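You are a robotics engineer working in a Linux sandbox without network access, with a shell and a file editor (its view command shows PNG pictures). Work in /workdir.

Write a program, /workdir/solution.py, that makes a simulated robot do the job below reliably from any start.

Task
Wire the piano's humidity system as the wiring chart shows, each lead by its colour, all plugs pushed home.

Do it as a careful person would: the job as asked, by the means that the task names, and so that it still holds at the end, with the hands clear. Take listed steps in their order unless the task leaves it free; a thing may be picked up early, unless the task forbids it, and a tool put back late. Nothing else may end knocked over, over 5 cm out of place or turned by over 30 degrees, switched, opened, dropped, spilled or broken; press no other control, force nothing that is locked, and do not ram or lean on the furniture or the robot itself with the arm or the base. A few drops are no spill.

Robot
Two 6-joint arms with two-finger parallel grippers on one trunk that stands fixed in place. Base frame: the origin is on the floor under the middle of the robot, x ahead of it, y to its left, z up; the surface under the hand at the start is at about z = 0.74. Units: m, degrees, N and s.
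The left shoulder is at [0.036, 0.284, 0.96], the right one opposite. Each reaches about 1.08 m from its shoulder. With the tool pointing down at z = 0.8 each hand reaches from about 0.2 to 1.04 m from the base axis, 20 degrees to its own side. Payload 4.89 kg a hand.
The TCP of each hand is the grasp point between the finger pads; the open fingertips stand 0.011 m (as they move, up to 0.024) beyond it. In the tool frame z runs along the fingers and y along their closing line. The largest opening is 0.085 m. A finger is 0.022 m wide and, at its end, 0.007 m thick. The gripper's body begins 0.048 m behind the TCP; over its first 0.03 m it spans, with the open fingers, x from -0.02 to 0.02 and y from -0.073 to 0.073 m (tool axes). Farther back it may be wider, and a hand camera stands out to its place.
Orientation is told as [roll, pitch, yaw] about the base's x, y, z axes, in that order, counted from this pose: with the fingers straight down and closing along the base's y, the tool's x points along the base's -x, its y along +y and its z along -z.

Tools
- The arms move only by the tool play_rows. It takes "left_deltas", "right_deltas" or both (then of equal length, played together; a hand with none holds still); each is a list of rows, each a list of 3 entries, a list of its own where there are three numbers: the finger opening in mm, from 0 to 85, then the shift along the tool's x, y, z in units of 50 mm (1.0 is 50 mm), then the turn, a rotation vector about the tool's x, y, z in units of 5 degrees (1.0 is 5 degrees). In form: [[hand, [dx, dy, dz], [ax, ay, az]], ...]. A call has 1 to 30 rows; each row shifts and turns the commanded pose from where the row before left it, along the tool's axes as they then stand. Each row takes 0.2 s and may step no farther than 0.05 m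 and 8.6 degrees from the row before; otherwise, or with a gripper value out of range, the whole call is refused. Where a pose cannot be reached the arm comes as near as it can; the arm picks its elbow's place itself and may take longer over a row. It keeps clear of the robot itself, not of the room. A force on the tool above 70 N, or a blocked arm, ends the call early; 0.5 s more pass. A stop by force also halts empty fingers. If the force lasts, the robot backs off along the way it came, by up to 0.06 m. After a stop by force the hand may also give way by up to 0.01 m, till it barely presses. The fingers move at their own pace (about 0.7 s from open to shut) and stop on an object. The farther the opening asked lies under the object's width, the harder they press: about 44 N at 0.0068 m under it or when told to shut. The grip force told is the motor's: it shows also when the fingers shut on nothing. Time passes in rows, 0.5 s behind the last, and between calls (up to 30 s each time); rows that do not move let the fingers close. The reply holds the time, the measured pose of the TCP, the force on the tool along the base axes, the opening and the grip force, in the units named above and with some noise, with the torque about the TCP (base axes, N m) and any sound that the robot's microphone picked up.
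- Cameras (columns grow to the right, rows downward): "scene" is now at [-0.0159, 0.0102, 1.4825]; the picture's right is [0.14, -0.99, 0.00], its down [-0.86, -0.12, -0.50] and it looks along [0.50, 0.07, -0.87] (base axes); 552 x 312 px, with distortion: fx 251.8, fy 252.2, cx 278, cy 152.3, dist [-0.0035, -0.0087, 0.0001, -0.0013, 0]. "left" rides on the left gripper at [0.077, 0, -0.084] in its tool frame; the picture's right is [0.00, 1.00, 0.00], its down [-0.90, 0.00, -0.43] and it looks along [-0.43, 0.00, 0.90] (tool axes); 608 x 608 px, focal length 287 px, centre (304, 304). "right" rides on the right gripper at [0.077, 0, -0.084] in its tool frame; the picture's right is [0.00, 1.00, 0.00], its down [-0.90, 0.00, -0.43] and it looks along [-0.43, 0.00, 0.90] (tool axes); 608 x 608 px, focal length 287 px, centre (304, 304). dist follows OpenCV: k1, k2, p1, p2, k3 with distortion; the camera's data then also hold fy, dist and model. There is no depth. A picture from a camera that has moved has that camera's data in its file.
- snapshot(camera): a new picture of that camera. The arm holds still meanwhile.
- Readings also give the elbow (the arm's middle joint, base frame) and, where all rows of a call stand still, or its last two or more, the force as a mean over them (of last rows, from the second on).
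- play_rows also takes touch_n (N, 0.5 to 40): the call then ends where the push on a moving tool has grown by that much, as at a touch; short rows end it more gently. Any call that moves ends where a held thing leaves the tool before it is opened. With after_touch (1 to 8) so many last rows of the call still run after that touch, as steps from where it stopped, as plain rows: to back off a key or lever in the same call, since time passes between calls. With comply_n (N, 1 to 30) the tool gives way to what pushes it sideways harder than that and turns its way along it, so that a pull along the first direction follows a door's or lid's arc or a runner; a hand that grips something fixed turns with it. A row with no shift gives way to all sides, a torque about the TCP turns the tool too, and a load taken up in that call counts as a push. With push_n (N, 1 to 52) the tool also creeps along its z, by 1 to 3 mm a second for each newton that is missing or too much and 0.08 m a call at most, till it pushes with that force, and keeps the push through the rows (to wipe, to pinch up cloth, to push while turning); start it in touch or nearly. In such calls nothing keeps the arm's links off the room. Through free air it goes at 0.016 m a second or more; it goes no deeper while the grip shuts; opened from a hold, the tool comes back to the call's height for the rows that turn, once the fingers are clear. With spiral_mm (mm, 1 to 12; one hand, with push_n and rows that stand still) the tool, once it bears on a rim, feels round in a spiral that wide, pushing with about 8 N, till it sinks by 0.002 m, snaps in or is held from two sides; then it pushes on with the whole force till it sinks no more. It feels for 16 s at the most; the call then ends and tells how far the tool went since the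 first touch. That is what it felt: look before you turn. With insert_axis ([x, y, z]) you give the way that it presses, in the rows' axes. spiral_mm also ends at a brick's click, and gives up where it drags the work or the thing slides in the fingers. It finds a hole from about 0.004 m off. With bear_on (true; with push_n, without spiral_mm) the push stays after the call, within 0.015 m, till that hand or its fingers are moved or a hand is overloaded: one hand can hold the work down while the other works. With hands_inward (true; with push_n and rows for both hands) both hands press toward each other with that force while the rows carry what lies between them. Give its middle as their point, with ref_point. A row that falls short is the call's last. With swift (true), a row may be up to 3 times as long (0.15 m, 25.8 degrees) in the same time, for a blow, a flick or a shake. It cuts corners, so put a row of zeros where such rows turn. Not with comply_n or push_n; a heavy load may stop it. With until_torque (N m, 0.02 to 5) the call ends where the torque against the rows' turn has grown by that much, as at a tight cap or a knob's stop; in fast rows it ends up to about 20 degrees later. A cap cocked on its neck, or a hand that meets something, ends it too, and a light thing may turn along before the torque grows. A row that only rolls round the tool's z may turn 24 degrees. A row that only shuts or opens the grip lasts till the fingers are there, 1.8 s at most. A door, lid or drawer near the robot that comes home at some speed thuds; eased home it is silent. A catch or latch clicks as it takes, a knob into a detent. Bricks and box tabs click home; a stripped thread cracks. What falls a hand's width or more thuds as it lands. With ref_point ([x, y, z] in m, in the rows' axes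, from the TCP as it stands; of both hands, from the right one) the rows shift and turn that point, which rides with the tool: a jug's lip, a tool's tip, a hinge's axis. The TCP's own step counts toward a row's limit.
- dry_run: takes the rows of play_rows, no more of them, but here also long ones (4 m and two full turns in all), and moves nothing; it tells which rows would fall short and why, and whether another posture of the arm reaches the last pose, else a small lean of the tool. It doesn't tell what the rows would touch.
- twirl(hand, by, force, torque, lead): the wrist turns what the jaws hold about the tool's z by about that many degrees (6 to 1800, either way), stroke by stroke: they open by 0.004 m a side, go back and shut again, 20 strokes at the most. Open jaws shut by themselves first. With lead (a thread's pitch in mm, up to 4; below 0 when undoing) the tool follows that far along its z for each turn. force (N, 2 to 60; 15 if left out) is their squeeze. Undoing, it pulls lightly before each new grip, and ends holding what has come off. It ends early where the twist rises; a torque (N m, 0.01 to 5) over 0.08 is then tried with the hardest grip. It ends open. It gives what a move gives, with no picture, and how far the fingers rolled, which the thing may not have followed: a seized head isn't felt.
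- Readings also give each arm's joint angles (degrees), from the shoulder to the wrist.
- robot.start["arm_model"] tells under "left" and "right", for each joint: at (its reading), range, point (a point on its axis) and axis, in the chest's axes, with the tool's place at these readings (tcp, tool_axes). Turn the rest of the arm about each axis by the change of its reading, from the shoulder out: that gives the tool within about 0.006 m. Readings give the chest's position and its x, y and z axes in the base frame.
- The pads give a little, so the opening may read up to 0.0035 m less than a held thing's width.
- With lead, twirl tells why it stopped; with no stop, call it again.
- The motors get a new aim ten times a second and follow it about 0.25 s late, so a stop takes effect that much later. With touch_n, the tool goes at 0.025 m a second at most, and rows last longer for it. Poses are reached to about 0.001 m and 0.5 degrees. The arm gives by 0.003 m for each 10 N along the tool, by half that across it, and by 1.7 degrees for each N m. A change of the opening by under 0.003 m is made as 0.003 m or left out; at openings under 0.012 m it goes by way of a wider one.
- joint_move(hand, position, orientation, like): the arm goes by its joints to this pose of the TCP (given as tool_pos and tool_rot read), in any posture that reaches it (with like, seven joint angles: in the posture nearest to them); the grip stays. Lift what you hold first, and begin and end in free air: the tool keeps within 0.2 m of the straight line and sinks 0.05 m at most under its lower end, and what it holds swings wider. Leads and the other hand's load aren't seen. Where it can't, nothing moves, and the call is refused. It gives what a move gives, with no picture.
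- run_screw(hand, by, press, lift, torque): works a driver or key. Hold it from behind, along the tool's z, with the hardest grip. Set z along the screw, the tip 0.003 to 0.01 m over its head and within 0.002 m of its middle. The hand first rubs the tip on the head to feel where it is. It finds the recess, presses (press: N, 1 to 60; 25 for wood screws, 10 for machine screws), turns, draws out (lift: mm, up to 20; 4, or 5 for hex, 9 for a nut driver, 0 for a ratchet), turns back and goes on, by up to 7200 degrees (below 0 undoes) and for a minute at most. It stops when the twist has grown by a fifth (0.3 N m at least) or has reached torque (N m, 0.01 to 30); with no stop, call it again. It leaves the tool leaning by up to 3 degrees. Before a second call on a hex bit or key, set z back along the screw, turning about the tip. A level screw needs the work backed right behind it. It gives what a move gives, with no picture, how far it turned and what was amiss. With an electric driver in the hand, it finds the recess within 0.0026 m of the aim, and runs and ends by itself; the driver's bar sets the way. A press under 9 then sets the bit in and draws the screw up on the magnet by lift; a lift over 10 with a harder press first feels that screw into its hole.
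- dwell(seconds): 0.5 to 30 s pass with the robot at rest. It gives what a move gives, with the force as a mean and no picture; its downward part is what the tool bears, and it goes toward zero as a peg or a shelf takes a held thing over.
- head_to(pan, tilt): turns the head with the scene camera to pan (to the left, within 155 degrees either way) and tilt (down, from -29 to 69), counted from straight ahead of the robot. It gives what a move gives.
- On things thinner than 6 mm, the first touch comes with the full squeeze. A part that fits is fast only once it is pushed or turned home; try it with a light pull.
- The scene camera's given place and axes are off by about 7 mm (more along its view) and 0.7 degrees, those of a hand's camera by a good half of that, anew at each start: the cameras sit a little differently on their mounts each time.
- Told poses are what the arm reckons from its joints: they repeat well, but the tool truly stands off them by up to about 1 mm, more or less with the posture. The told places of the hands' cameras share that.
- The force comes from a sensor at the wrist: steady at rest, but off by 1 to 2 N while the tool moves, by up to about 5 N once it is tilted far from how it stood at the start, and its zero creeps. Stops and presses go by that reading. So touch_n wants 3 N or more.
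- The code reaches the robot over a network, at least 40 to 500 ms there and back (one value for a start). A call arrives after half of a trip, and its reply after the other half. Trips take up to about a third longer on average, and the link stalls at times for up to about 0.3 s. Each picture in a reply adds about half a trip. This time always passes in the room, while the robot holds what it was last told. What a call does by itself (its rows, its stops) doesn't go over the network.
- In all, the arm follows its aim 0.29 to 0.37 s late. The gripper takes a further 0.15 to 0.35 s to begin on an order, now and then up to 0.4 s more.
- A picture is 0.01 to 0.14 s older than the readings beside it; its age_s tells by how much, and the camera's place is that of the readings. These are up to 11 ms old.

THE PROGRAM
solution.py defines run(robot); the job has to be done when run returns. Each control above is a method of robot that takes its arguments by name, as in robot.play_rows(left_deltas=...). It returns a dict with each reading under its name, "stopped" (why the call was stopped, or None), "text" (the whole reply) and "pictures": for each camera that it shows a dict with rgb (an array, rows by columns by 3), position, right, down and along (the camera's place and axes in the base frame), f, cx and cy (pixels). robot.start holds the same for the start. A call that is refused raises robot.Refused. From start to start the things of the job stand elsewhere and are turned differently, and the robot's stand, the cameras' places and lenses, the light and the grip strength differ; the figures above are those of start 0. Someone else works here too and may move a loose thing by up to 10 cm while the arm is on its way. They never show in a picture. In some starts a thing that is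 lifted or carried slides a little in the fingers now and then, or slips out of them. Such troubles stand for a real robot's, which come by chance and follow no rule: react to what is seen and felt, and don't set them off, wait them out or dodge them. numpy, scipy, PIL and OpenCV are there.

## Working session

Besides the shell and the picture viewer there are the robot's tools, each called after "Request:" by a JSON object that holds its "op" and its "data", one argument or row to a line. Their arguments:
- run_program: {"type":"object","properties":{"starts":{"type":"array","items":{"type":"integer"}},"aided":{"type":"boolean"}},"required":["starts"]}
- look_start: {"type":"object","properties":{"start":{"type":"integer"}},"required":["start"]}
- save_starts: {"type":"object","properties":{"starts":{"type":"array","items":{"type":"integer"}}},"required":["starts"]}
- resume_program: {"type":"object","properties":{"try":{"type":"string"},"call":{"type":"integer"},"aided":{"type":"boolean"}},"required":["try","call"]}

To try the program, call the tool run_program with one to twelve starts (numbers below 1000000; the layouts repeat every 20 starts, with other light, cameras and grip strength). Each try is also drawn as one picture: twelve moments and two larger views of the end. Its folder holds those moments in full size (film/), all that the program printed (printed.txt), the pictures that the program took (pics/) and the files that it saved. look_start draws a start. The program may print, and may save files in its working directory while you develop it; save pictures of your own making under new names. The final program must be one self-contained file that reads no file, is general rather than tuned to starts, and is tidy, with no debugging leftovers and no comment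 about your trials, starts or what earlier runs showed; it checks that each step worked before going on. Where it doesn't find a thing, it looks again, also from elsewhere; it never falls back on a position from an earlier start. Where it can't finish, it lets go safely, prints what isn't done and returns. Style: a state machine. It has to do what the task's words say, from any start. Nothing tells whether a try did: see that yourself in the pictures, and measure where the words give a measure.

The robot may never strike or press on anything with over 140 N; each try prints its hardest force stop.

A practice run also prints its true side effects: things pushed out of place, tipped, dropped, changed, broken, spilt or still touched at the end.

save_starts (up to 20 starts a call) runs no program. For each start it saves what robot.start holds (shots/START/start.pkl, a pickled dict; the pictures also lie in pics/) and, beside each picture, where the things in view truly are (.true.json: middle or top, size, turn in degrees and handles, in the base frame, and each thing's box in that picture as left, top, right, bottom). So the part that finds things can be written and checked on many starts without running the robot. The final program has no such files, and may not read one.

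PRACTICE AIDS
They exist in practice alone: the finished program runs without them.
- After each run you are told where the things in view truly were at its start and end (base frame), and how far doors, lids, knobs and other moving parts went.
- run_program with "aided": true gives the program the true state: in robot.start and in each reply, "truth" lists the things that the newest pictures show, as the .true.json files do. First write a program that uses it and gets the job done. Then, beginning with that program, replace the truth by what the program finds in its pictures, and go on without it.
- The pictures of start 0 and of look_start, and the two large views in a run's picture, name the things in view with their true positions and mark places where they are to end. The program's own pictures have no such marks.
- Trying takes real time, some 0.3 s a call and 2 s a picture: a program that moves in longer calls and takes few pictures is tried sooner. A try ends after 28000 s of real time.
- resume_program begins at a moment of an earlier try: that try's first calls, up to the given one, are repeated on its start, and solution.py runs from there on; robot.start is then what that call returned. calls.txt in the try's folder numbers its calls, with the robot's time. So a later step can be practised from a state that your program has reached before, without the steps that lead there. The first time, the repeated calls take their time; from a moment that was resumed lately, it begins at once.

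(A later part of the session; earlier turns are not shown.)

View /workdir/v/m.png

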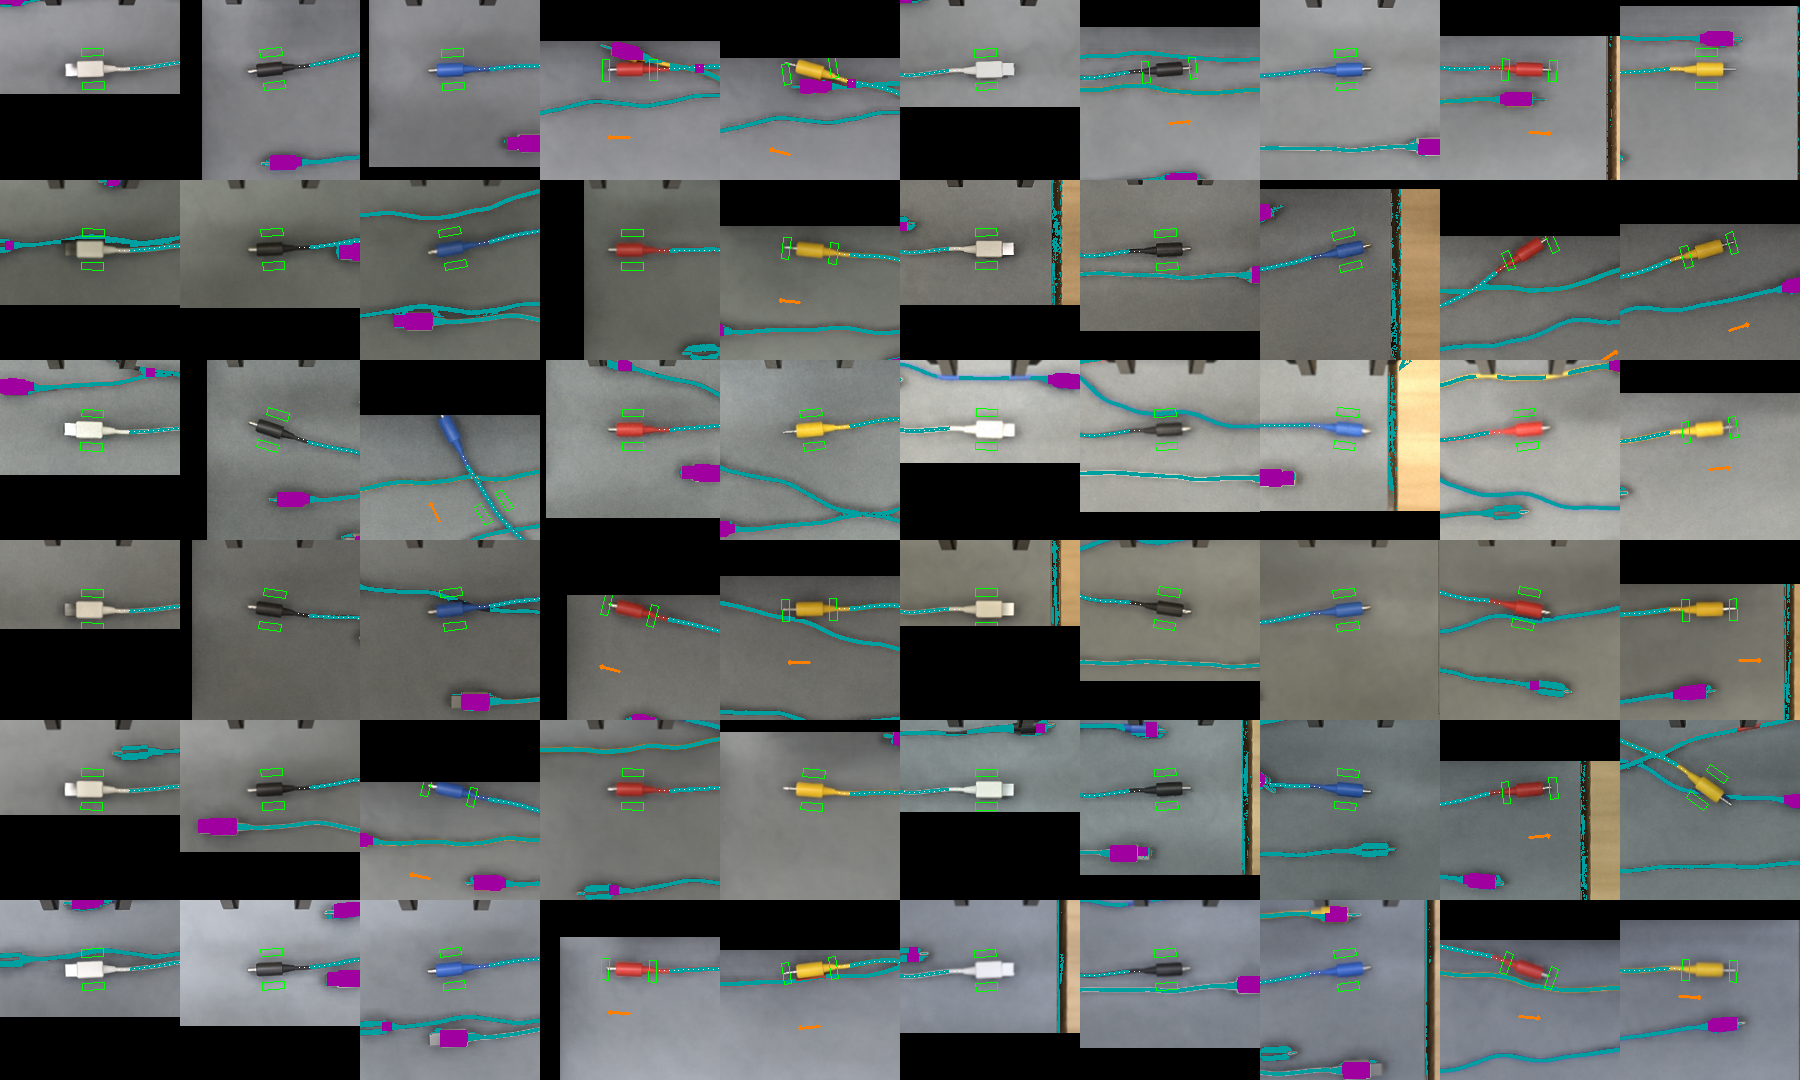

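```bash
cd /workdir; ls; ls dev dev/parts; wc -l dev/parts/*.py solution.py; cat dev/build.sh; cat dev/parts/00_head.py dev/parts/10_geom.py dev/parts/15_robot.py
```

```text
dev
pics
runs
shots
solution.py
start0
v
dev:
base.py
build.sh
lib.py
mm.py
mont.py
parts
parts_v0
t1.py
t10.py
t2.py
t3.py
t4.py
t5.py
t6.py
t7.py
t8.py
t9.py
tri.py
x_cal.py
x_common.py
x_dbg.py
x_ins.py
x_pinch.py
x_reach.py
x_sv.py
x_views.py

dev/parts:
00_head.py
10_geom.py
15_robot.py
20_board.py
25_calib.py
30_leads.py
35_fit.py
40_plan.py
45_grasp.py
50_job.py
    51 dev/parts/00_head.py
   107 dev/parts/10_geom.py
   130 dev/parts/15_robot.py
    48 dev/parts/20_board.py
   125 dev/parts/25_calib.py
   102 dev/parts/30_leads.py
    84 dev/parts/35_fit.py
    64 dev/parts/40_plan.py
    90 dev/parts/45_grasp.py
   256 dev/parts/50_job.py
  1132 solution.py
  2189 total
#!/bin/bash
cd /workdir; cat dev/parts/*.py > dev/lib.py
if [ -n "$1" ]; then cat dev/lib.py "$1" > solution.py; else cp dev/lib.py solution.py; fi
"""Wire the piano's humidity system: five coloured leads, ten plugs, each pushed home."""
import math
from collections import Counter
from dataclasses import dataclass
from enum import Enum
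from functools import lru_cache
from itertools import combinations, islice, product

import cv2
import numpy as np
from scipy.optimize import least_squares
from scipy.spatial.transform import Rotation

# ---------------------------------------------------------------- the job's things (metres)
TABLE_Z = 0.74

# The wiring chart: colour of the lead -> (humidistat socket, device).
CHART = {
    "white": ("1", "LIGHTS"),
    "black": ("2", "POWER"),
    "blue": ("3", "HUMIDIFIER"),
    "red": ("4", "HEATER"),
    "yellow": ("5", "SENSOR"),
}

# The board's frame has its origin on the table under socket 3; x points into the boxes.
SOCKET_Z = 0.042
SOCKET_Y = {"POWER": 0.275, "HEATER": 0.203, "LIGHTS": 0.134, "1": 0.064, "2": 0.032, "3": 0.0,
            "4": -0.032, "5": -0.064, "SENSOR": -0.132, "HUMIDIFIER": -0.2418}
BOXES = (  # right side, left side, top, rough colour of the front
    (0.245, 0.305, 0.075, (30, 30, 30)),
    (0.176, 0.231, 0.073, (125, 125, 130)),
    (0.107, 0.161, 0.099, (75, 50, 40)),
    (-0.085, 0.085, 0.099, (150, 143, 125)),
    (-0.157, -0.107, 0.089, (85, 85, 88)),
    (-0.305, -0.175, 0.116, (45, 72, 100)),
)
PLINTH_TOP, PLINTH_LIP, PLINTH_HALF = 0.012, 0.008, 0.317
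MAT_FRONT, MAT_RIGHT, MAT_LEFT = -0.275, -0.328, 0.374
NEIGHBOURS = (  # two corners each: the humidifier's rollers, the pedal box cover and its knob, the bottles
    ((0.03, -0.305, 0.0), (0.15, -0.175, 0.15)),
    ((-0.24, 0.382, 0.0), (0.035, 0.5, 0.02)),
    ((-0.15, 0.415, 0.0), (-0.055, 0.465, 0.056)),
    ((-0.26, -0.6, 0.0), (-0.08, -0.47, 0.125)),
)

# A plug's frame has its origin in the middle of the body; x points along the pin.
PLUG_RADIUS, PLUG_HALF_LENGTH, SLEEVE_END = 0.007, 0.013, -0.025
PLUG_WIDTH = {"white": 0.016, "black": 0.014, "blue": 0.014, "red": 0.014, "yellow": 0.014}
PIN_LENGTH = {"white": 0.013, "black": 0.01, "blue": 0.01, "red": 0.01, "yellow": 0.014}
CORD_LENGTH = 0.385


# ---------------------------------------------------------------- geometry
UP = np.array([0.0, 0.0, 1.0])
FINGERS_DOWN = np.diag([-1.0, 1.0, -1.0])


def turn(roll=0.0, pitch=0.0, yaw=0.0):
    return Rotation.from_euler("xyz", [roll, pitch, yaw], degrees=True).as_matrix()


def unit(v):
    return v / np.linalg.norm(v, axis=-1, keepdims=True)


def wrap(degrees):
    return (degrees + 180.0) % 360.0 - 180.0


class Pose:
    """A frame: its origin p and its axes, the columns of R."""

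    def __init__(self, p, R):
        self.p, self.R = np.array(p, float), np.array(R, float)

    def __matmul__(self, other):
        return Pose(self.out(other.p), self.R @ other.R)

    def out(self, points):
        return np.asarray(points, float) @ self.R.T + self.p

    def into(self, points):
        return (np.asarray(points, float) - self.p) @ self.R

    def inverse(self):
        return Pose(-self.p @ self.R, self.R.T)

    def shifted(self, by):
        return Pose(self.p + by, self.R)

    def nudged(self, six):
        """Shifted along and turned about its own axes (m, rad)."""
        return self @ Pose(six[:3], Rotation.from_rotvec(six[3:6]).as_matrix())

    def angle_to(self, other):
        return math.degrees(Rotation.from_matrix(self.R.T @ other.R).magnitude())

    @property
    def yaw(self):
        return math.degrees(math.atan2(self.R[1, 0], self.R[0, 0]))


def tool_pose(p, tilt=0.0, yaw=0.0):
    """The fingers point down and, by tilt, ahead; the hand's camera looks along yaw."""
    return Pose(p, turn(0.0, -tilt, yaw) @ FINGERS_DOWN)


def fingertip_z(opening):
    """How far the fingertips stand beyond the TCP; they swing on a link of 57.5 mm."""
    return 0.011 - 0.044 + math.sqrt(0.0575 ** 2 - (opening / 2 - 0.0055) ** 2)


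class Picture:
    """A picture and the camera's frame (x right, y down, z along the view)."""

    def __init__(self, data):
        self.rgb = np.asarray(data["rgb"], np.float32)
        axes = np.stack([data["right"], data["down"], data["along"]], axis=1)
        self.camera = Pose(data["position"], Rotation.from_matrix(axes).as_matrix())
        self.focal = np.array([data["f"], data.get("fy", data["f"])])
        self.centre = np.array([data["cx"], data["cy"]]) - 0.5
        self.radial = data.get("dist", (0.0, 0.0))[:2]
        self.tool = None
        self.hidden = np.zeros(self.rgb.shape[:2], np.uint8)

    def project(self, points, camera=None):
        q = (camera or self.camera).into(points)
        xy = q[..., :2] / np.maximum(q[..., 2:], 1e-4)
        r2 = np.minimum((xy ** 2).sum(-1, keepdims=True), 3.0)
        return xy * (1 + self.radial[0] * r2 + self.radial[1] * r2 ** 2) * self.focal + self.centre

    def ray(self, pixel):
        xy = (np.asarray(pixel, float) - self.centre) / self.focal
        return np.concatenate([xy, np.ones_like(xy[..., :1])], -1) @ self.camera.R.T

    def sample(self, points):
        """Colours at a grid of points in space, and which of them the picture shows."""
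        uv = self.project(points)
        return read_pixels(self.rgb, uv), read_pixels(self.hidden, uv, outside=1) == 0


def read_pixels(image, uv, outside=None):
    uv = np.clip(uv, -9999, 9999).astype(np.float32)
    if outside is None:
        return cv2.remap(image, uv, None, cv2.INTER_LINEAR, borderMode=cv2.BORDER_REPLICATE)
    return cv2.remap(image, uv, None, cv2.INTER_NEAREST, borderValue=outside)


def face_grid(ys, zs, x=0.0):
    y, z = np.meshgrid(ys, zs)
    return np.stack([np.full_like(y, x), y, z], -1)


def peak_offset(before, at, after):
    """Where a parabola through three samples has its top, relative to the middle one."""
    bend = before - 2 * at + after
    return np.clip(0.5 * (before - after) / np.where(bend < -1e-9, bend, -1e9), -0.5, 0.5)


# ---------------------------------------------------------------- the robot
SIDES = ("left", "right")
OUTWARD = {"left": 1.0, "right": -1.0}
CAMERA_MOUNT = Pose([0.0768, 0.0, -0.0846], turn(pitch=-25.5) @ turn(yaw=90))


def gripper_parts(opening):
    """The gripper as convex parts, each a set of corners in the tool frame."""
    gap, tip = opening / 2, fingertip_z(opening)
    pad = [(gap, tip), (gap + 0.0075, tip), (gap + 0.0075, tip - 0.038), (gap, tip - 0.038)]
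    back = [(gap + 0.007, tip - 0.004), (gap + 0.012, tip - 0.009), (gap + 0.016, tip - 0.04),
            (gap + 0.007, tip - 0.04)]
    links = [(gap + 0.002, tip - 0.04), (gap + 0.014, tip - 0.037), (gap + 0.031, tip - 0.047),
             (0.065 + 0.1 * opening, -0.06), (0.067 + 0.07 * opening, -0.1), (0.006, -0.1), (0.006, -0.07)]
    parts = [[(x, side * y, z) for y, z in outline for x in (-half, half)]
             for outline, half in ((pad, 0.011), (back, 0.008), (links, 0.0195)) for side in (1, -1)]
    parts.append([(0.038 * math.cos(a), 0.038 * math.sin(a), z)
                  for a in np.arange(12) * math.pi / 6 for z in (-0.062, -0.1)])
    return [np.array(part) for part in parts]


def waypoints(poses, step, swing):
    """The path cut into steps of at most that many metres and degrees, its start included."""
    points = [poses[0]]
    for a, b in zip(poses, poses[1:]):
        spin = Rotation.from_matrix(a.R.T @ b.R).as_rotvec()
        count = max(1, math.ceil(np.linalg.norm(b.p - a.p) / step), math.ceil(a.angle_to(b) / swing))
        points += [Pose(a.p + (b.p - a.p) * share, a.R @ Rotation.from_rotvec(spin * share).as_matrix())
                   for share in np.arange(1, count + 1) / count]
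    return points


class Hand:
    """One arm. Its poses and pictures are told in its working frame: the base's, later the board's."""

    def __init__(self, rig, side):
        self.rig, self.side = rig, side
        self.frame = Pose(np.zeros(3), np.eye(3))
        self.mount = CAMERA_MOUNT
        self.bias = np.zeros(3)
        self.opening = 0.085
        self.aim = self.pose

    def read(self, name):
        return self.rig.reading[f"{self.side}_{name}"]

    @property
    def pose(self):
        return self.frame.inverse() @ Pose(self.read("tool_pos") + self.bias,
                                           turn(*self.read("tool_rot")) @ FINGERS_DOWN)

    @property
    def force(self):
        return self.read("contact_force") @ self.frame.R

    @property
    def width(self):
        return self.read("width")

    @property
    def home(self):
        return self.frame.inverse() @ tool_pose([0.36, OUTWARD[self.side] * 0.6, 1.08])

    def work_in(self, frame):
        self.aim, self.frame = frame.inverse() @ self.frame @ self.aim, frame

    def rows(self, points):
        steps = [a.inverse() @ b for a, b in zip(points, points[1:])]
        return {self.side + "_deltas": [
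            [self.opening * 1000, (step.p / 0.05).tolist(),
             (Rotation.from_matrix(step.R).as_rotvec(degrees=True) / 5).tolist()] for step in steps]}

    def reaches(self, *path):
        rows = self.rows(waypoints([self.aim, *path], 0.25, 40.0))
        return "fall short" not in self.rig.robot.dry_run(**rows)["text"]

    def move(self, *path, **options):
        return self.rig.move({self: path}, **options)

    def hold_still(self, count=1, **options):
        return self.rig.play(**self.rows([self.aim] * (count + 1)), **options)

    def grip(self, opening):
        self.opening = opening
        self.hold_still()

    def look(self):
        """Takes a picture; further moves count from where that picture puts the tool."""
        picture = Picture(self.rig.robot.snapshot(camera=self.side)["pictures"][self.side])
        tool = picture.camera @ CAMERA_MOUNT.inverse()
        self.bias = tool.p - self.read("tool_pos")
        picture.tool = self.aim = self.frame.inverse() @ tool
        picture.camera = picture.tool @ self.mount
        for part in gripper_parts(self.width):
            corners = np.clip(picture.project(part, self.mount), -3000, 3000)
            cv2.fillConvexPoly(picture.hidden, cv2.convexHull(corners.round().astype(np.int32)), 1)
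        picture.hidden = cv2.dilate(picture.hidden, np.ones((5, 5), np.uint8))
        return picture


class Rig:
    """Both arms and the newest reading."""

    def __init__(self, robot):
        self.robot, self.reading = robot, robot.start
        self.hands = {side: Hand(self, side) for side in SIDES}

    def play(self, **arguments):
        self.reading = self.robot.play_rows(**arguments)
        return self.reading

    def move(self, paths, step=0.045, swing=8.0, **options):
        """Moves hands along their paths together. True if all of them got there."""
        points = {hand: waypoints([hand.aim, *path], step, swing) for hand, path in paths.items()}
        length = max(map(len, points.values())) + 1
        for first in range(0, length - 1, 30):
            rows = {}
            for hand, own in points.items():
                batch = (own + own[-1:] * (length - len(own)))[first:first + 31]
                rows.update(hand.rows(batch))
                hand.aim = batch[-1]
            stopped = self.play(**rows, **options)["stopped"]
            if stopped or any(np.linalg.norm(hand.pose.p - hand.aim.p) > 0.012 or hand.pose.angle_to(hand.aim) > 4
                              for hand in paths):
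                for hand in paths:
                    hand.aim = hand.pose
                return False
        return True
```

```bash
cd /workdir; cat dev/parts/50_job.py; cat dev/x_dbg.py
```

```text
# ---------------------------------------------------------------- the state machine
class State(Enum):
    FIND_BOARD, CALIBRATE, SURVEY, INSPECT, REACH, SHIFT, CARRY, INSERT, PUT_BACK, LET_GO, VERIFY, FINISH = range(12)


ORIGIN = Pose(np.zeros(3), np.eye(3))
MOST_ROUNDS = 60
CALIBRATION_VIEWS = ((-0.05, 0.09, 0.13, 15, -20), (-0.07, 0.0, 0.11, 10, 0), (-0.05, -0.09, 0.13, 15, 20))


class Job:
    """Each state is the method of the same name; it returns the next state."""

    def __init__(self, robot):
        self.robot, self.rig = robot, Rig(robot)
        self.hand = None                # the hand at work; the other one waits at home
        self.board = None               # in the base frame, roughly
        self.filled = set()             # sockets with their plug pushed home
        self.rounds = 0
        self.failures = Counter()       # by (colour, kind of grasp)
        self.colour = self.socket = self.plug = None
        self.close_up = self.around = self.grasp = self.held = None

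    def run(self):
        state = State.FIND_BOARD
        while state is not None:
            try:
                state = getattr(self, state.name.lower())()
            except self.robot.Refused as refusal:
                print(f"A move was refused: {refusal}")
                state = None if state is State.FINISH else State.FINISH

    # ---- helpers
    def use(self, side, goal):
        """Brings that hand to a pose high over the table, and the other one home."""
        hand = self.rig.hands[side]
        if self.hand not in (None, hand):
            self.hand.move(above(self.hand.aim), self.hand.home)
        self.hand = hand
        return hand.move(above(hand.aim), goal)

    def free_sockets(self, colour):
        return [name for name in CHART[colour] if name not in self.filled]

    def anchor(self):
        """Where the cord leaves the lead's other plug, if that one is home."""
        return next((seated(name).out([SLEEVE_END, 0, 0]) for name in CHART[self.colour] if name in self.filled), None)

    def fail(self, next_state=State.LET_GO):
        self.failures[self.colour, self.grasp.kind if self.grasp else "look"] += 1
        return next_state

    # ---- states
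    def find_board(self):
        self.rig.move({hand: [hand.home] for hand in self.rig.hands.values()})
        for pan in (None, 0, 20, -20):
            if pan is not None:
                self.robot.head_to(pan=pan, tilt=55)
            picture = Picture(self.robot.snapshot(camera="scene")["pictures"]["scene"])
            for yaws in ([0.0], np.arange(-20, 21, 4)):
                self.board, match = find_board(picture, np.arange(0.45, 0.75, 0.01), yaws, (-0.4, 0.4), 0.005)
                if match > 0.7:
                    return State.CALIBRATE
        print("The humidity system's board was not found.")
        return State.FINISH

    def calibrate(self):
        for side, hand in self.rig.hands.items():
            for back in (0.0, 0.02, -0.015):
                self.use(side, self.board @ tool_pose([-0.1 - back, 0, 0.2], 20))
                pictures = [hand.look()]
                x, y, _ = self.board.p @ self.board.R
                board, _ = find_board(pictures[0], self.board.p[0] + np.arange(-0.05, 0.05, 0.003), [self.board.yaw],
                                      (y - 0.05, y + 0.05), 0.003)
                for x, y, z, tilt, yaw in CALIBRATION_VIEWS:
                    hand.move(board @ tool_pose([x - back, y, z], tilt, yaw))
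                    pictures.append(hand.look())
                result = calibrate(pictures, hand.width, board)
                if result:
                    break
            else:
                print(f"The {side} hand's camera could not make out the sockets.")
                return State.FINISH
            hand.mount, self.board = result
            hand.work_in(self.board)
            hand.opening = 0.026
        return State.SURVEY

    def survey(self):
        self.rounds += 1
        wanted = [colour for colour in COLOURS if self.free_sockets(colour)]
        if not wanted:
            return State.VERIFY
        if self.rounds > MOST_ROUNDS:
            return State.FINISH
        for x, y, height in ((-0.16, 0.025, 0.43), (-0.15, 0.2, 0.32), (-0.15, -0.16, 0.32)):
            self.use(self.hand.side, camera_over(x, y, height))
            view = TopView(self.hand.look())
            found = {colour: [plug for score, plug in find_plugs(view, colour) if score > 0.6]
                     [:len(self.free_sockets(colour))] for colour in wanted}
            found = {colour: plugs for colour, plugs in found.items() if plugs}
            if found:
                break
        else:
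            print("No loose plug was found.")
            return State.FINISH

        def urgency(colour):
            trouble = sum(count for (own, _), count in self.failures.items() if own == colour)
            return np.mean([plug.p[0] for plug in found[colour]]) + 0.3 * (colour == self.colour) - 0.08 * trouble

        self.colour = max(found, key=urgency)
        self.plug, self.socket = min(product(found[self.colour], self.free_sockets(self.colour)),
                                     key=lambda pair: abs(pair[0].p[1] - SOCKET_Y[pair[1]]))
        return State.INSPECT

    def inspect(self):
        self.grasp = None
        for side in sorted(SIDES, key=lambda side: -OUTWARD[side] * self.board.out(self.plug.p)[1]):
            if not self.use(side, camera_over(min(self.plug.p[0] - 0.01, -0.06), self.plug.p[1], 0.26)):
                continue
            hand = self.hand
            self.close_up = hand.look()
            view = TopView(self.close_up)
            near = [plug for _, plug in find_plugs(view, self.colour) if np.linalg.norm(plug.p - self.plug.p) < 0.03]
            if not near:
                break
            self.plug, fit = fit_plug([self.close_up], self.colour, near[0], (0.004, 0.004, 0.0005, 1, 8))
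            if fit < 0.5:
                break
            self.around = Surroundings(view, self.colour, self.plug, obstacles(self.filled))
            self.grasp = self.choose_grasp(("body", "ends", "cord"))
            if self.grasp:
                return State.REACH
        return self.fail(State.SURVEY)

    def choose_grasp(self, kinds):
        dislike = {kind: 1.5 * self.failures[self.colour, kind] for kind in kinds}
        for grasp in islice(self.around.grasps(self.plug, kinds, dislike), 25):
            path = [above(grasp.tool), grasp.tool]
            if grasp.kind == "body":
                at_socket = seated(self.socket) @ self.plug.inverse() @ grasp.tool
                path += [above(grasp.tool), above(at_socket), at_socket]
            if self.hand.reaches(*path):
                return grasp
        return None

    def reach(self):
        hand, grasp = self.hand, self.grasp
        hand.opening = grasp.opening
        if not hand.move(above(grasp.tool), grasp.tool.shifted(0.022 * UP)):
            return self.fail()
        picture = hand.look()
        if grasp.kind != "cord":
            self.plug, fit = fit_plug([self.close_up, picture], self.colour, self.plug, (0.003, 0.003, 0.004, 8, 5))
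            if fit < 0.55:
                return self.fail()
            grasp = self.choose_grasp([grasp.kind])
            if grasp is None:
                return self.fail()
            self.grasp, hand.opening = grasp, grasp.opening
        hand.move(grasp.tool.shifted(0.012 * UP), grasp.tool, step=0.004, swing=2.0, touch_n=6)
        if np.linalg.norm(hand.pose.p - grasp.tool.p) > (0.003 if grasp.kind == "body" else 0.004):
            return self.fail()
        hand.grip(0.0)
        if grasp.kind == "cord":
            return State.SHIFT
        expected = PLUG_WIDTH[self.colour] if grasp.kind == "body" else 2 * PLUG_HALF_LENGTH
        if abs(hand.width - expected) > (0.0012 if grasp.kind == "body" else 0.003):
            return self.fail()
        return State.CARRY if grasp.kind == "body" else State.SHIFT

    def shift(self):
        """Moves a plug that can't be taken by its body to a place where it can."""
        hand, start = self.hand, self.hand.aim
        lift = (0.008 if self.grasp.kind == "cord" else 0.022) * UP
        nearest_x = max(MAT_FRONT + 0.04, 0.33 - self.board.p[0])
        for spot in self.around.free_spots(self.plug, self.grasp, self.anchor(), nearest_x)[:40:4]:
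            goal = spot.shifted((self.plug.p[2] - PLUG_RADIUS + 0.001) * UP) @ level(self.plug).inverse() @ start
            path = [start.shifted(lift), goal.shifted(lift), goal]
            if all(clearance(pose, self.grasp.opening, self.around.blocks) > 0.001
                   for pose in waypoints(path, 0.01, 5)) and hand.reaches(*path):
                return State.LET_GO if hand.move(*path, step=0.005, touch_n=10) else self.fail()
        return self.fail()

    def carry(self):
        hand, tool = self.hand, self.hand.aim
        axis = unit(self.plug.R[:, 0] @ tool.R * (1, 0, 1))
        self.held = Pose(tool.into(self.plug.p) * (1, 0, 1), np.stack([axis, [0, 1, 0], np.cross(axis, [0, 1, 0])], 1))
        stage = seated(self.socket, 0.08) @ self.held.inverse()
        guard = {"step": 0.025} if self.anchor() is None else {"step": 0.02, "touch_n": 10}
        back = -0.01 * self.plug.R[:, 0]
        if not hand.move(tool.shifted(0.075 * UP + back), stage.shifted(0.04 * UP), stage, **guard):
            return self.fail(State.PUT_BACK)
        picture = hand.look()
        plug, fit = fit_plug([picture], self.colour, picture.tool @ self.held, (0.002, 0.0007, 0.002, 3, 1))
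        slid = self.held.inverse() @ picture.tool.inverse() @ plug
        if fit < 0.5 or np.linalg.norm(slid.p) > 0.0035 or slid.angle_to(ORIGIN) > 8:
            return self.fail(State.PUT_BACK)
        self.held = self.held @ slid
        return State.INSERT

    def insert(self):
        hand, pin = self.hand, PIN_LENGTH[self.colour]
        for _ in range(2):
            hand.move(seated(self.socket, 0.028) @ self.held.inverse(), step=0.015)
            hole = find_socket(hand.look(), ORIGIN, self.socket)
            error = np.zeros(3) if hole is None else hole - (0, SOCKET_Y[self.socket], SOCKET_Z)
            hand.move(seated(self.socket, pin + 0.003).shifted(error) @ self.held.inverse(), step=0.006)
            reply = hand.hold_still(5, push_n=30, spiral_mm=6, insert_axis=hand.aim.R[0].tolist())
            hand.aim = hand.pose
            gap = -(hand.aim @ self.held).p[0] - PLUG_HALF_LENGTH
            if "snap" in reply["text"] and gap < 0.004:
                self.filled.add(self.socket)
                self.failures = Counter({key: n for key, n in self.failures.items() if key[0] != self.colour})
                return State.LET_GO
            if hand.width < 0.005:
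                return self.fail()
            hand.move(hand.aim.shifted([-0.016, 0, 0]), step=0.005)
        return self.fail(State.PUT_BACK)

    def put_back(self):
        """Lays the plug down where it was taken, to take it anew."""
        hand = self.hand
        if hand.width > 0.005:
            start = hand.aim.shifted([min(0.0, -0.09 - hand.aim.p[0]), 0, 0])
            goal = self.grasp.tool.shifted(0.004 * UP)
            hand.move(start, start.shifted([0, 0, goal.p[2] + 0.07 - start.p[2]]), goal.shifted(0.07 * UP), goal,
                      step=0.02, touch_n=10)
        return State.LET_GO

    def let_go(self):
        hand = self.hand
        if hand.opening == 0.0:
            hand.grip(min(max(hand.width + 0.008, 0.018), 0.04))
        hand.move(above(hand.aim), step=0.025)
        hand.opening = 0.026
        return State.SURVEY

    def verify(self):
        return State.FINISH

    def finish(self):
        if self.hand:
            self.let_go()
            self.hand.move(self.hand.home)
        for colour in COLOURS:
            for name in self.free_sockets(colour):
                print(f"Not done: the {colour} lead is not plugged into {name}.")
        return None


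def run(robot):
    Job(robot).run()


# ======== development hooks
import pickle, time, sys, traceback
DBG = {'n': 0, 'state': ''}
def extra(r):
    keys = ('clock', 'left_', 'right_', 'chest', 'head')
    return [l for l in r['text'].split('\n') if not l.startswith(keys) and 'joints allow' not in l]
def fmt(P):
    return '(%.1f %.1f %.1f y%.0f p%.1f)' % (*(P.p * 1000), P.yaw, -math.degrees(math.asin(P.R[2, 0])))
_look = Hand.look
def look(self):
    p = _look(self); J = DBG['job']; DBG['n'] += 1
    name = '%03d_%s_%s' % (DBG['n'], DBG['state'], J.colour)
    pk = lambda P: P and (P.p, P.R)
    pickle.dump(dict(rgb=p.rgb.astype(np.uint8), tool=pk(p.tool), cam=pk(p.camera), hidden=p.hidden, board=pk(self.frame), colour=J.colour, socket=J.socket,
                     plug=pk(J.plug), held=pk(J.held), filled=set(J.filled), side=self.side, truth=DBG.get('truth')), open(name + '.pkl', 'wb'))
    return p
Hand.look = look
_fit = fit_plug
def fit_plug(pictures, colour, guess, *a, **k):
    P, q = _fit(pictures, colour, guess, *a, **k)
    d = guess.inverse() @ P
    print('   fit #%d' % DBG['n'], fmt(P), 'q%.2f' % q, 'd', fmt(d))
    return P, q
_sock = find_socket
def find_socket(picture, board, name, *a):
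    r = _sock(picture, board, name, *a)
    if DBG['state'] == 'insert': print('   socket', None if r is None else ((r - (0, SOCKET_Y[name], SOCKET_Z)) * 1000).round(1))
    return r
_play = Rig.play
def play(self, **k):
    r = _play(self, **k); e = extra(r); DBG['calls'] += 0
    J = DBG['job']
    if e or 'push_n' in k: print('   !', r['clock'], e, J.hand and (J.hand.force.round(1), J.hand.width))
    if 'push_n' in k and J.held: print('   plug at', fmt(J.hand.pose @ J.held), 'socket y', SOCKET_Y[J.socket] * 1000)
    return r
Rig.play = play
class Spy:
    def __init__(s, robot): s.r = robot; s.start = robot.start; s.Refused = robot.Refused
    def __getattr__(s, name):
        def call(**k):
            DBG['calls'] += 1
            r = getattr(s.r, name)(**k)
            if name == 'snapshot': DBG['truth'] = r.get('truth')
            return r
        return call
def wrap_state(name):
    f = getattr(Job, name)
    def g(self):
        DBG['state'] = name; DBG['job'] = self
        t0 = time.process_time()
        nxt = f(self); h = self.hand
        info = ''
        if name == 'survey' and self.plug: info = '%s -> %s %s' % (self.colour, self.socket, fmt(self.plug))
        if name in ('inspect', 'reach') and self.grasp: info = '%s %s op%.0f cost %.2f cov %s low %.1f' % (h.side, self.grasp.kind, self.grasp.opening * 1000, self.grasp.cost, self.around.covered, lowest_point(self.grasp.tool, self.grasp.opening) * 1000)
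        if name == 'reach': info += ' w%.1f off %s F %s' % (h.width * 1000, ((h.pose.p - self.grasp.tool.p) * 1000).round(1), h.force.round(1))
        if name in ('shift', 'carry'): info += ' w%.1f F %s at %s' % (h.width * 1000, h.force.round(1), (h.pose.p * 1000).round())
        print('[%.0fs c%d #%d] %s => %s %s (cpu %.1f)' % (self.rig.reading['clock'], DBG['calls'], DBG['n'], name, nxt and nxt.name, info, time.process_time() - t0))
        return nxt
    setattr(Job, name, g)
for _s in State: wrap_state(_s.name.lower())
_fail = Job.fail
def fail(self, *a):
    print('   FAIL in', DBG['state'], 'line', sys._getframe(1).f_lineno, self.colour, self.grasp and self.grasp.kind); DBG['fails'].append('%s:%s:%s' % (DBG['state'], self.colour, self.grasp and self.grasp.kind))
    return _fail(self, *a)
Job.fail = fail
def run(robot):
    import io, contextlib
    DBG['calls'] = 0; DBG['fails'] = []
    with open('log.txt', 'w', buffering=1) as f, contextlib.redirect_stdout(f):
        J = Job(Spy(robot)); DBG['job'] = J
        try: J.run()
        except Exception: traceback.print_exc(file=f); DBG['fails'].append('CRASH')
    print('filled', len(J.filled), 'rounds', J.rounds, 'fails', DBG['fails'])
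```

```bash
cd /workdir; cat dev/parts/20_board.py dev/parts/25_calib.py dev/parts/30_leads.py
```

```text
# ---------------------------------------------------------------- finding the board
def board_front(ys, zs):
    """A rough painting of the board's front; NaN where the background shows."""
    grid = face_grid(ys, zs)
    y, z = grid[..., 1], grid[..., 2]
    paint = np.full(grid.shape, np.nan, np.float32)
    paint[z < -0.006] = (105, 110, 115)
    paint[(z >= -0.006) & (z < PLINTH_TOP) & (abs(y) < PLINTH_HALF)] = (135, 105, 70)
    for right, left, top, colour in BOXES:
        across = (y > right) & (y < left)
        paint[across & (z >= PLINTH_TOP) & (z < top)] = colour
    return paint


def colour_features(rgb):
    log = np.log(np.maximum(rgb, 0) + 12.0)
    return np.stack([log.mean(-1), 2.5 * (log[..., 0] - log[..., 2])], -1)


def find_board(picture, xs, yaws, y_range, step=0.004):
    """Slide the painted front over the picture. Returns the best board frame and its match."""
    zs = np.arange(-0.03, 0.116, step)
    half = int(0.33 / step)
    paint = board_front(np.arange(-half, half + 1) * step, zs)
    known = (~np.isnan(paint[..., 0])).astype(np.float32)
    model = colour_features(np.nan_to_num(paint)) * known[..., None]
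    model = ((model - model.sum((0, 1)) / known.sum()) * known[..., None]).astype(np.float32)
    ys = np.arange(y_range[0] - half * step, y_range[1] + (half + 1) * step, step)
    best, match = None, -1.0
    for yaw in yaws:
        for x in xs:
            frame = Pose([x, 0.0, TABLE_Z], turn(yaw=yaw))
            rgb, seen = picture.sample(frame.out(face_grid(ys, zs)))
            if seen.mean() < 0.1:
                continue
            seen_features = colour_features(rgb).astype(np.float32)
            seen_features[~seen] = seen_features[seen].mean(0)
            overlap = cv2.matchTemplate(seen_features, model, cv2.TM_CCORR)[0]
            spread = cv2.matchTemplate((seen_features ** 2).sum(-1), known, cv2.TM_CCORR)[0]
            for channel in cv2.split(seen_features):
                spread -= cv2.matchTemplate(channel, known, cv2.TM_CCORR)[0] ** 2 / known.sum()
            score = overlap / np.sqrt(np.maximum(spread, 1.0) * (model ** 2).sum())
            k = int(score.argmax())
            if score[k] > match:
                best, match = frame.shifted(frame.R[:, 1] * ys[k + half]), float(score[k])
    return best, match


def hole_outline(name, y, z):
    """Signed distance from the rim of a socket's hole."""
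    if name in ("1", "LIGHTS"):
        return np.maximum(abs(y) - 0.0065, abs(z) - 0.0045)
    return np.hypot(y, z) - (0.0022 if name in ("5", "SENSOR") else 0.0032)


def rim_response(picture, board, name, reach, step=0.00025):
    """How well the socket's rim fits at each shift from its expected place on the front."""
    near = np.arange(-32, 33) * step
    distance = hole_outline(name, *np.meshgrid(near, near[8:-8])) / 0.0005
    kernel = distance * np.exp(-distance ** 2 / 2)
    kernel = np.where(kernel > 0, kernel / kernel[kernel > 0].sum(), kernel / -kernel[kernel < 0].sum())
    count = round(reach / step)
    wide = np.arange(-32 - count, 33 + count) * step
    rgb, seen = picture.sample(board.out(face_grid(wide + SOCKET_Y[name], wide[8:-8] + SOCKET_Z)))
    kernel = kernel.astype(np.float32)
    response = cv2.matchTemplate(np.log(rgb.mean(-1) + 15), kernel, cv2.TM_CCORR)
    covered = cv2.matchTemplate((~seen).astype(np.float32), abs(kernel), cv2.TM_CCORR) > 0.02
    return np.where(covered, 0.0, response), (np.arange(2 * count + 1) - count) * step


def find_socket(picture, board, name, reach=0.003):
    """The socket's middle in the board's frame as this picture shows it, or None."""
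    response, shifts = rim_response(picture, board, name, reach)
    i, j = np.unravel_index(response.argmax(), response.shape)
    if response[i, j] < 0.06 or min(i, j) < 1 or max(i, j) > len(shifts) - 2:
        return None
    if (response[i - 1:i + 2, j - 1:j + 2] == 0).any():
        return None
    step = shifts[1] - shifts[0]
    return np.array([0.0, SOCKET_Y[name] + shifts[j] + step * peak_offset(*response[i, j - 1:j + 2]),
                     SOCKET_Z + shifts[i] + step * peak_offset(*response[i - 1:i + 2, j])])


def socket_pixels(picture, board, reach):
    """Where the sockets are in a picture; the humidistat's row is found first, as a whole."""
    responses = [rim_response(picture, board, name, reach) for name in "12345"]
    total, shifts = sum(np.sqrt(np.maximum(r, 0)) for r, _ in responses), responses[0][1]
    i, j = np.unravel_index(total.argmax(), total.shape)
    board = board.nudged([0, shifts[j], shifts[i], 0, 0, 0])
    found = {name: find_socket(picture, board, name) for name in SOCKET_Y}
    return {name: picture.project(board.out(at)) for name, at in found.items() if at is not None}


# ---------------------------------------------------------------- where a hand's camera sits
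def edge_offsets(image, pixels, normals, reach):
    """For each pixel, how far along its normal the image rises most steeply, and how steeply."""
    offsets = np.arange(-reach, reach + 0.01, 0.5)
    tangents = normals[:, ::-1] * (1, -1)
    lines = pixels[:, None] + normals[:, None] * offsets[None, :, None]
    profile = sum(read_pixels(image, lines + side * tangents[:, None]) for side in (-1, 0, 1)) / 3
    slope = cv2.GaussianBlur(np.gradient(profile, axis=1) * 2, (5, 1), 1.0)
    k, rows = slope[:, 1:-1].argmax(1) + 1, np.arange(len(pixels))
    fine = peak_offset(slope[rows, k - 1], slope[rows, k], slope[rows, k + 1])
    return offsets[k] + 0.5 * fine, slope[rows, k]


def pad_outline(side, opening):
    """Points on the far and the lower edge of a finger pad, and the way that those edges run."""
    y, tip = side * (opening / 2 + 0.0002), fingertip_z(opening)
    far = [(-0.011, y, tip - back) for back in np.linspace(0.006, 0.033, 18)]
    low = [(x, y, tip) for x in np.linspace(-0.006, 0.007, 12)]
    return np.array(far + low), np.array([(0, 0, side)] * len(far) + [(side, 0, 0)] * len(low), float)


def image_normals(picture, points, tangents, camera=None):
    pixels = picture.project(points, camera)
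    along = unit(picture.project(points + 1e-4 * tangents, camera) - pixels)
    return pixels, along[:, ::-1] * (1, -1)


def pad_edges(pictures, mount, opening):
    """Edge points of both pads; in the mean of several views only the gripper stays sharp."""
    grey = np.log(np.mean([p.rgb for p in pictures], axis=(0, 3)) + 25).astype(np.float32)
    soft = cv2.GaussianBlur(grey, (0, 0), 1.0)
    shifts = np.stack(np.meshgrid(np.arange(-36, 37), np.arange(-36, 37)), -1).reshape(-1, 1, 2)
    found = []
    for side in (1, -1):
        points, tangents = pad_outline(side, opening)
        pixels, normals = image_normals(pictures[0], points, tangents, mount)
        rise = read_pixels(soft, pixels + shifts + 1.5 * normals) - read_pixels(soft, pixels + shifts - 1.5 * normals)
        pixels = pixels + shifts[np.tanh(rise / 0.5).sum(1).argmax()]
        offsets, _ = edge_offsets(grey, pixels, normals, 3.0)
        found.append((points, pixels + offsets[:, None] * normals, normals))
    return [np.concatenate(part) for part in zip(*found)]


def fit_mount(pictures, opening, board=None, sightings=()):
    """The camera's place on the hand from the pads, and with sockets in sight the board's too.

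    Returns the mount, the board and the median misfit in pixels."""
    points, pixels, normals = pad_edges(pictures, CAMERA_MOUNT, opening)

    def unpack(x):
        return CAMERA_MOUNT.nudged(x[:6]), board and board.nudged([*x[6:9], 0, 0, x[9]])

    def misfits(x):
        mount, frame = unpack(x)
        pads = ((pictures[0].project(points, mount) - pixels) * normals).sum(1)
        holes = [picture.project(frame.out([0, SOCKET_Y[name], SOCKET_Z]), picture.tool @ mount) - pixel
                 for picture, found in zip(pictures, sightings) for name, pixel in found.items()]
        return pads, np.ravel(holes)

    def residuals(x):
        pads, holes = misfits(x)
        return np.concatenate([pads / 0.25, holes / 0.3, x[:3] / 0.005, x[3:6] / 0.01, x[6:] / 0.1])

    x = least_squares(residuals, np.zeros(10), loss="soft_l1", x_scale=0.001).x
    return (*unpack(x), max(np.median(abs(m)) for m in misfits(x) if len(m)))


def calibrate(pictures, opening, board):
    """Mount and board from a hand's views of the board's front, or None if they don't agree."""
    mount, _, _ = fit_mount(pictures, opening)
    for reach in (0.016, 0.004):
        for picture in pictures:
            picture.camera = picture.tool @ mount
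        sightings = [socket_pixels(picture, board, reach) for picture in pictures]
        if sum(map(len, sightings)) < 12:
            return None
        mount, board, misfit = fit_mount(pictures, opening, board, sightings)
    return (mount, board) if misfit < 0.4 else None


# ---------------------------------------------------------------- seeing the leads from above
COLOURS = tuple(CHART)
CELL = 0.001


def ramp(value, low, high):
    return np.clip((value - low) / (high - low), 0.0, 1.0)


def likeness(rgb, table, brightness):
    """How much each pixel looks like each lead, 0 to 1, beside a table of that colour and brightness."""
    red, green, blue = np.moveaxis(np.log((rgb + 8) / (table + 8)), -1, 0)
    light = np.log((rgb.mean(-1) + 8) / (brightness + 8))
    grey = 1 - ramp(np.maximum(abs(red - blue - 0.1), abs(red - green)), 0.3, 0.45)
    headroom = math.log(263 / (table.mean() + 8))
    bright, golden = min(0.36, 0.7 * headroom), min(0.46, headroom) + 0.45
    return {
        "red": ramp(red - green, 0.35, 0.6),
        "yellow": ramp(green - blue, 0.45 * golden, 0.7 * golden) * (1 - ramp(red - green, 0.45, 0.7)),
        "blue": ramp(blue - red, 0.35, 0.65),
        "white": ramp(light, 0.5 * bright, bright) * grey,
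        "black": ramp(-light, 0.35, 0.6) * grey,
    }


class TopView:
    """A picture redrawn on the level of the lying plugs, a millimetre a cell."""

    def __init__(self, picture):
        self.picture = picture
        self.origin = np.array([MAT_FRONT, MAT_RIGHT - 0.1])
        x, y = np.meshgrid(np.arange(MAT_FRONT, -PLINTH_LIP, CELL), np.arange(self.origin[1], MAT_LEFT, CELL),
                           indexing="ij")
        rgb, seen = picture.sample(np.stack([x, y, np.full_like(x, PLUG_RADIUS)], -1))
        self.seen = seen
        mat = self.seen & (y > MAT_RIGHT)
        table = np.median(rgb[mat], axis=0) if mat.any() else np.full(3, 110.0)
        grey = np.where(self.seen, rgb.mean(-1), table.mean()).astype(np.uint8)
        brightness = cv2.medianBlur(grey, 61).astype(np.float32)
        self.rgb = rgb
        self.like = {colour: (layer * self.seen).astype(np.float32)
                     for colour, layer in likeness(rgb, table, brightness).items()}

    def at(self, layer, points):
        """A layer's values under points in space."""
        cells = (np.asarray(points)[..., :2] - self.origin) / CELL
        flat = read_pixels(np.asarray(layer, np.float32), cells.reshape(1, -1, 2)[..., ::-1], outside=0)
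        return flat.reshape(cells.shape[:-1])


@lru_cache(maxsize=None)
def plug_stencil(front, yaw):
    """Weights round a lying plug: body and cord count for it; the same colour beside and ahead, against."""
    x, y = np.mgrid[-50:51, -50:51].astype(np.float32)
    cos, sin = math.cos(math.radians(yaw)), math.sin(math.radians(yaw))
    along, across = x * cos + y * sin, abs(y * cos - x * sin)
    stencil = np.zeros_like(x)
    for x0, x1, y0, y1, weight in ((-12, 12, 0, 6, 0.75), (-32, -14, 0, 2, 0.25), (-13, 13, 10, 13, -0.5),
                                   (-30, -17, 5.5, 9, -0.3), (front, front + 14, 0, 6, -0.5)):
        zone = (along >= x0) & (along <= x1) & (across >= y0) & (across <= y1)
        stencil += zone * np.float32(weight / zone.sum())
    return stencil


def find_plugs(view, colour):
    """Lying plugs of one colour: (score, pose), best first."""
    layer = view.like[colour]
    thick = cv2.blur(layer, (9, 9)) - 0.6 * cv2.blur(layer, (45, 45))
    found = []
    for _ in range(12):
        i, j = np.unravel_index(thick.argmax(), thick.shape)
        if thick[i, j] < 0.5:
            break
        thick[max(i - 16, 0):i + 17, max(j - 16, 0):j + 17] = 0
        patch = np.pad(layer, 70)[i:i + 141, j:j + 141]
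        scores = np.array([cv2.matchTemplate(patch, plug_stencil(28 if colour == "white" else 16, yaw), cv2.TM_CCORR)
                           for yaw in range(0, 360, 6)])
        k, a, b = np.unravel_index(scores.argmax(), scores.shape)
        place = view.origin + CELL * np.array([i + a - 20, j + b - 20])
        found.append((float(scores.max()), Pose([*place, PLUG_RADIUS], turn(yaw=6 * k))))
    distinct = []
    for score, pose in sorted(found, key=lambda item: -item[0]):
        if score > 0.5 and all(np.linalg.norm(pose.p - other.p) > 0.013 for _, other in distinct):
            distinct.append((score, pose))
    return distinct


def trace_cord(view, colour, start, length):
    """Follows a cord backward from a pose on it, under other cords too. Poses 5 mm apart, facing the start."""
    layer = np.maximum(view.like[colour], 0.35 * np.max(list(view.like.values()), axis=0))
    bends, ahead = np.arange(-42, 43, 6), np.linspace(0.003, 0.016, 14)[:, None]
    trace = [start]
    while len(trace) * 0.005 < length:
        turned = [trace[-1] @ Pose(np.zeros(3), turn(yaw=bend)) for bend in bends]
        scores = view.at(layer, [pose.p - ahead * pose.R[:, 0] for pose in turned]).mean(1)
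        scores = cv2.blur(scores[None], (3, 1))[0] - 0.001 * abs(bends)
        if scores.max() < 0.2:
            break
        trace.append(turned[scores.argmax()].nudged([-0.005, 0, 0, 0, 0, 0]))
    return trace[1:]
```

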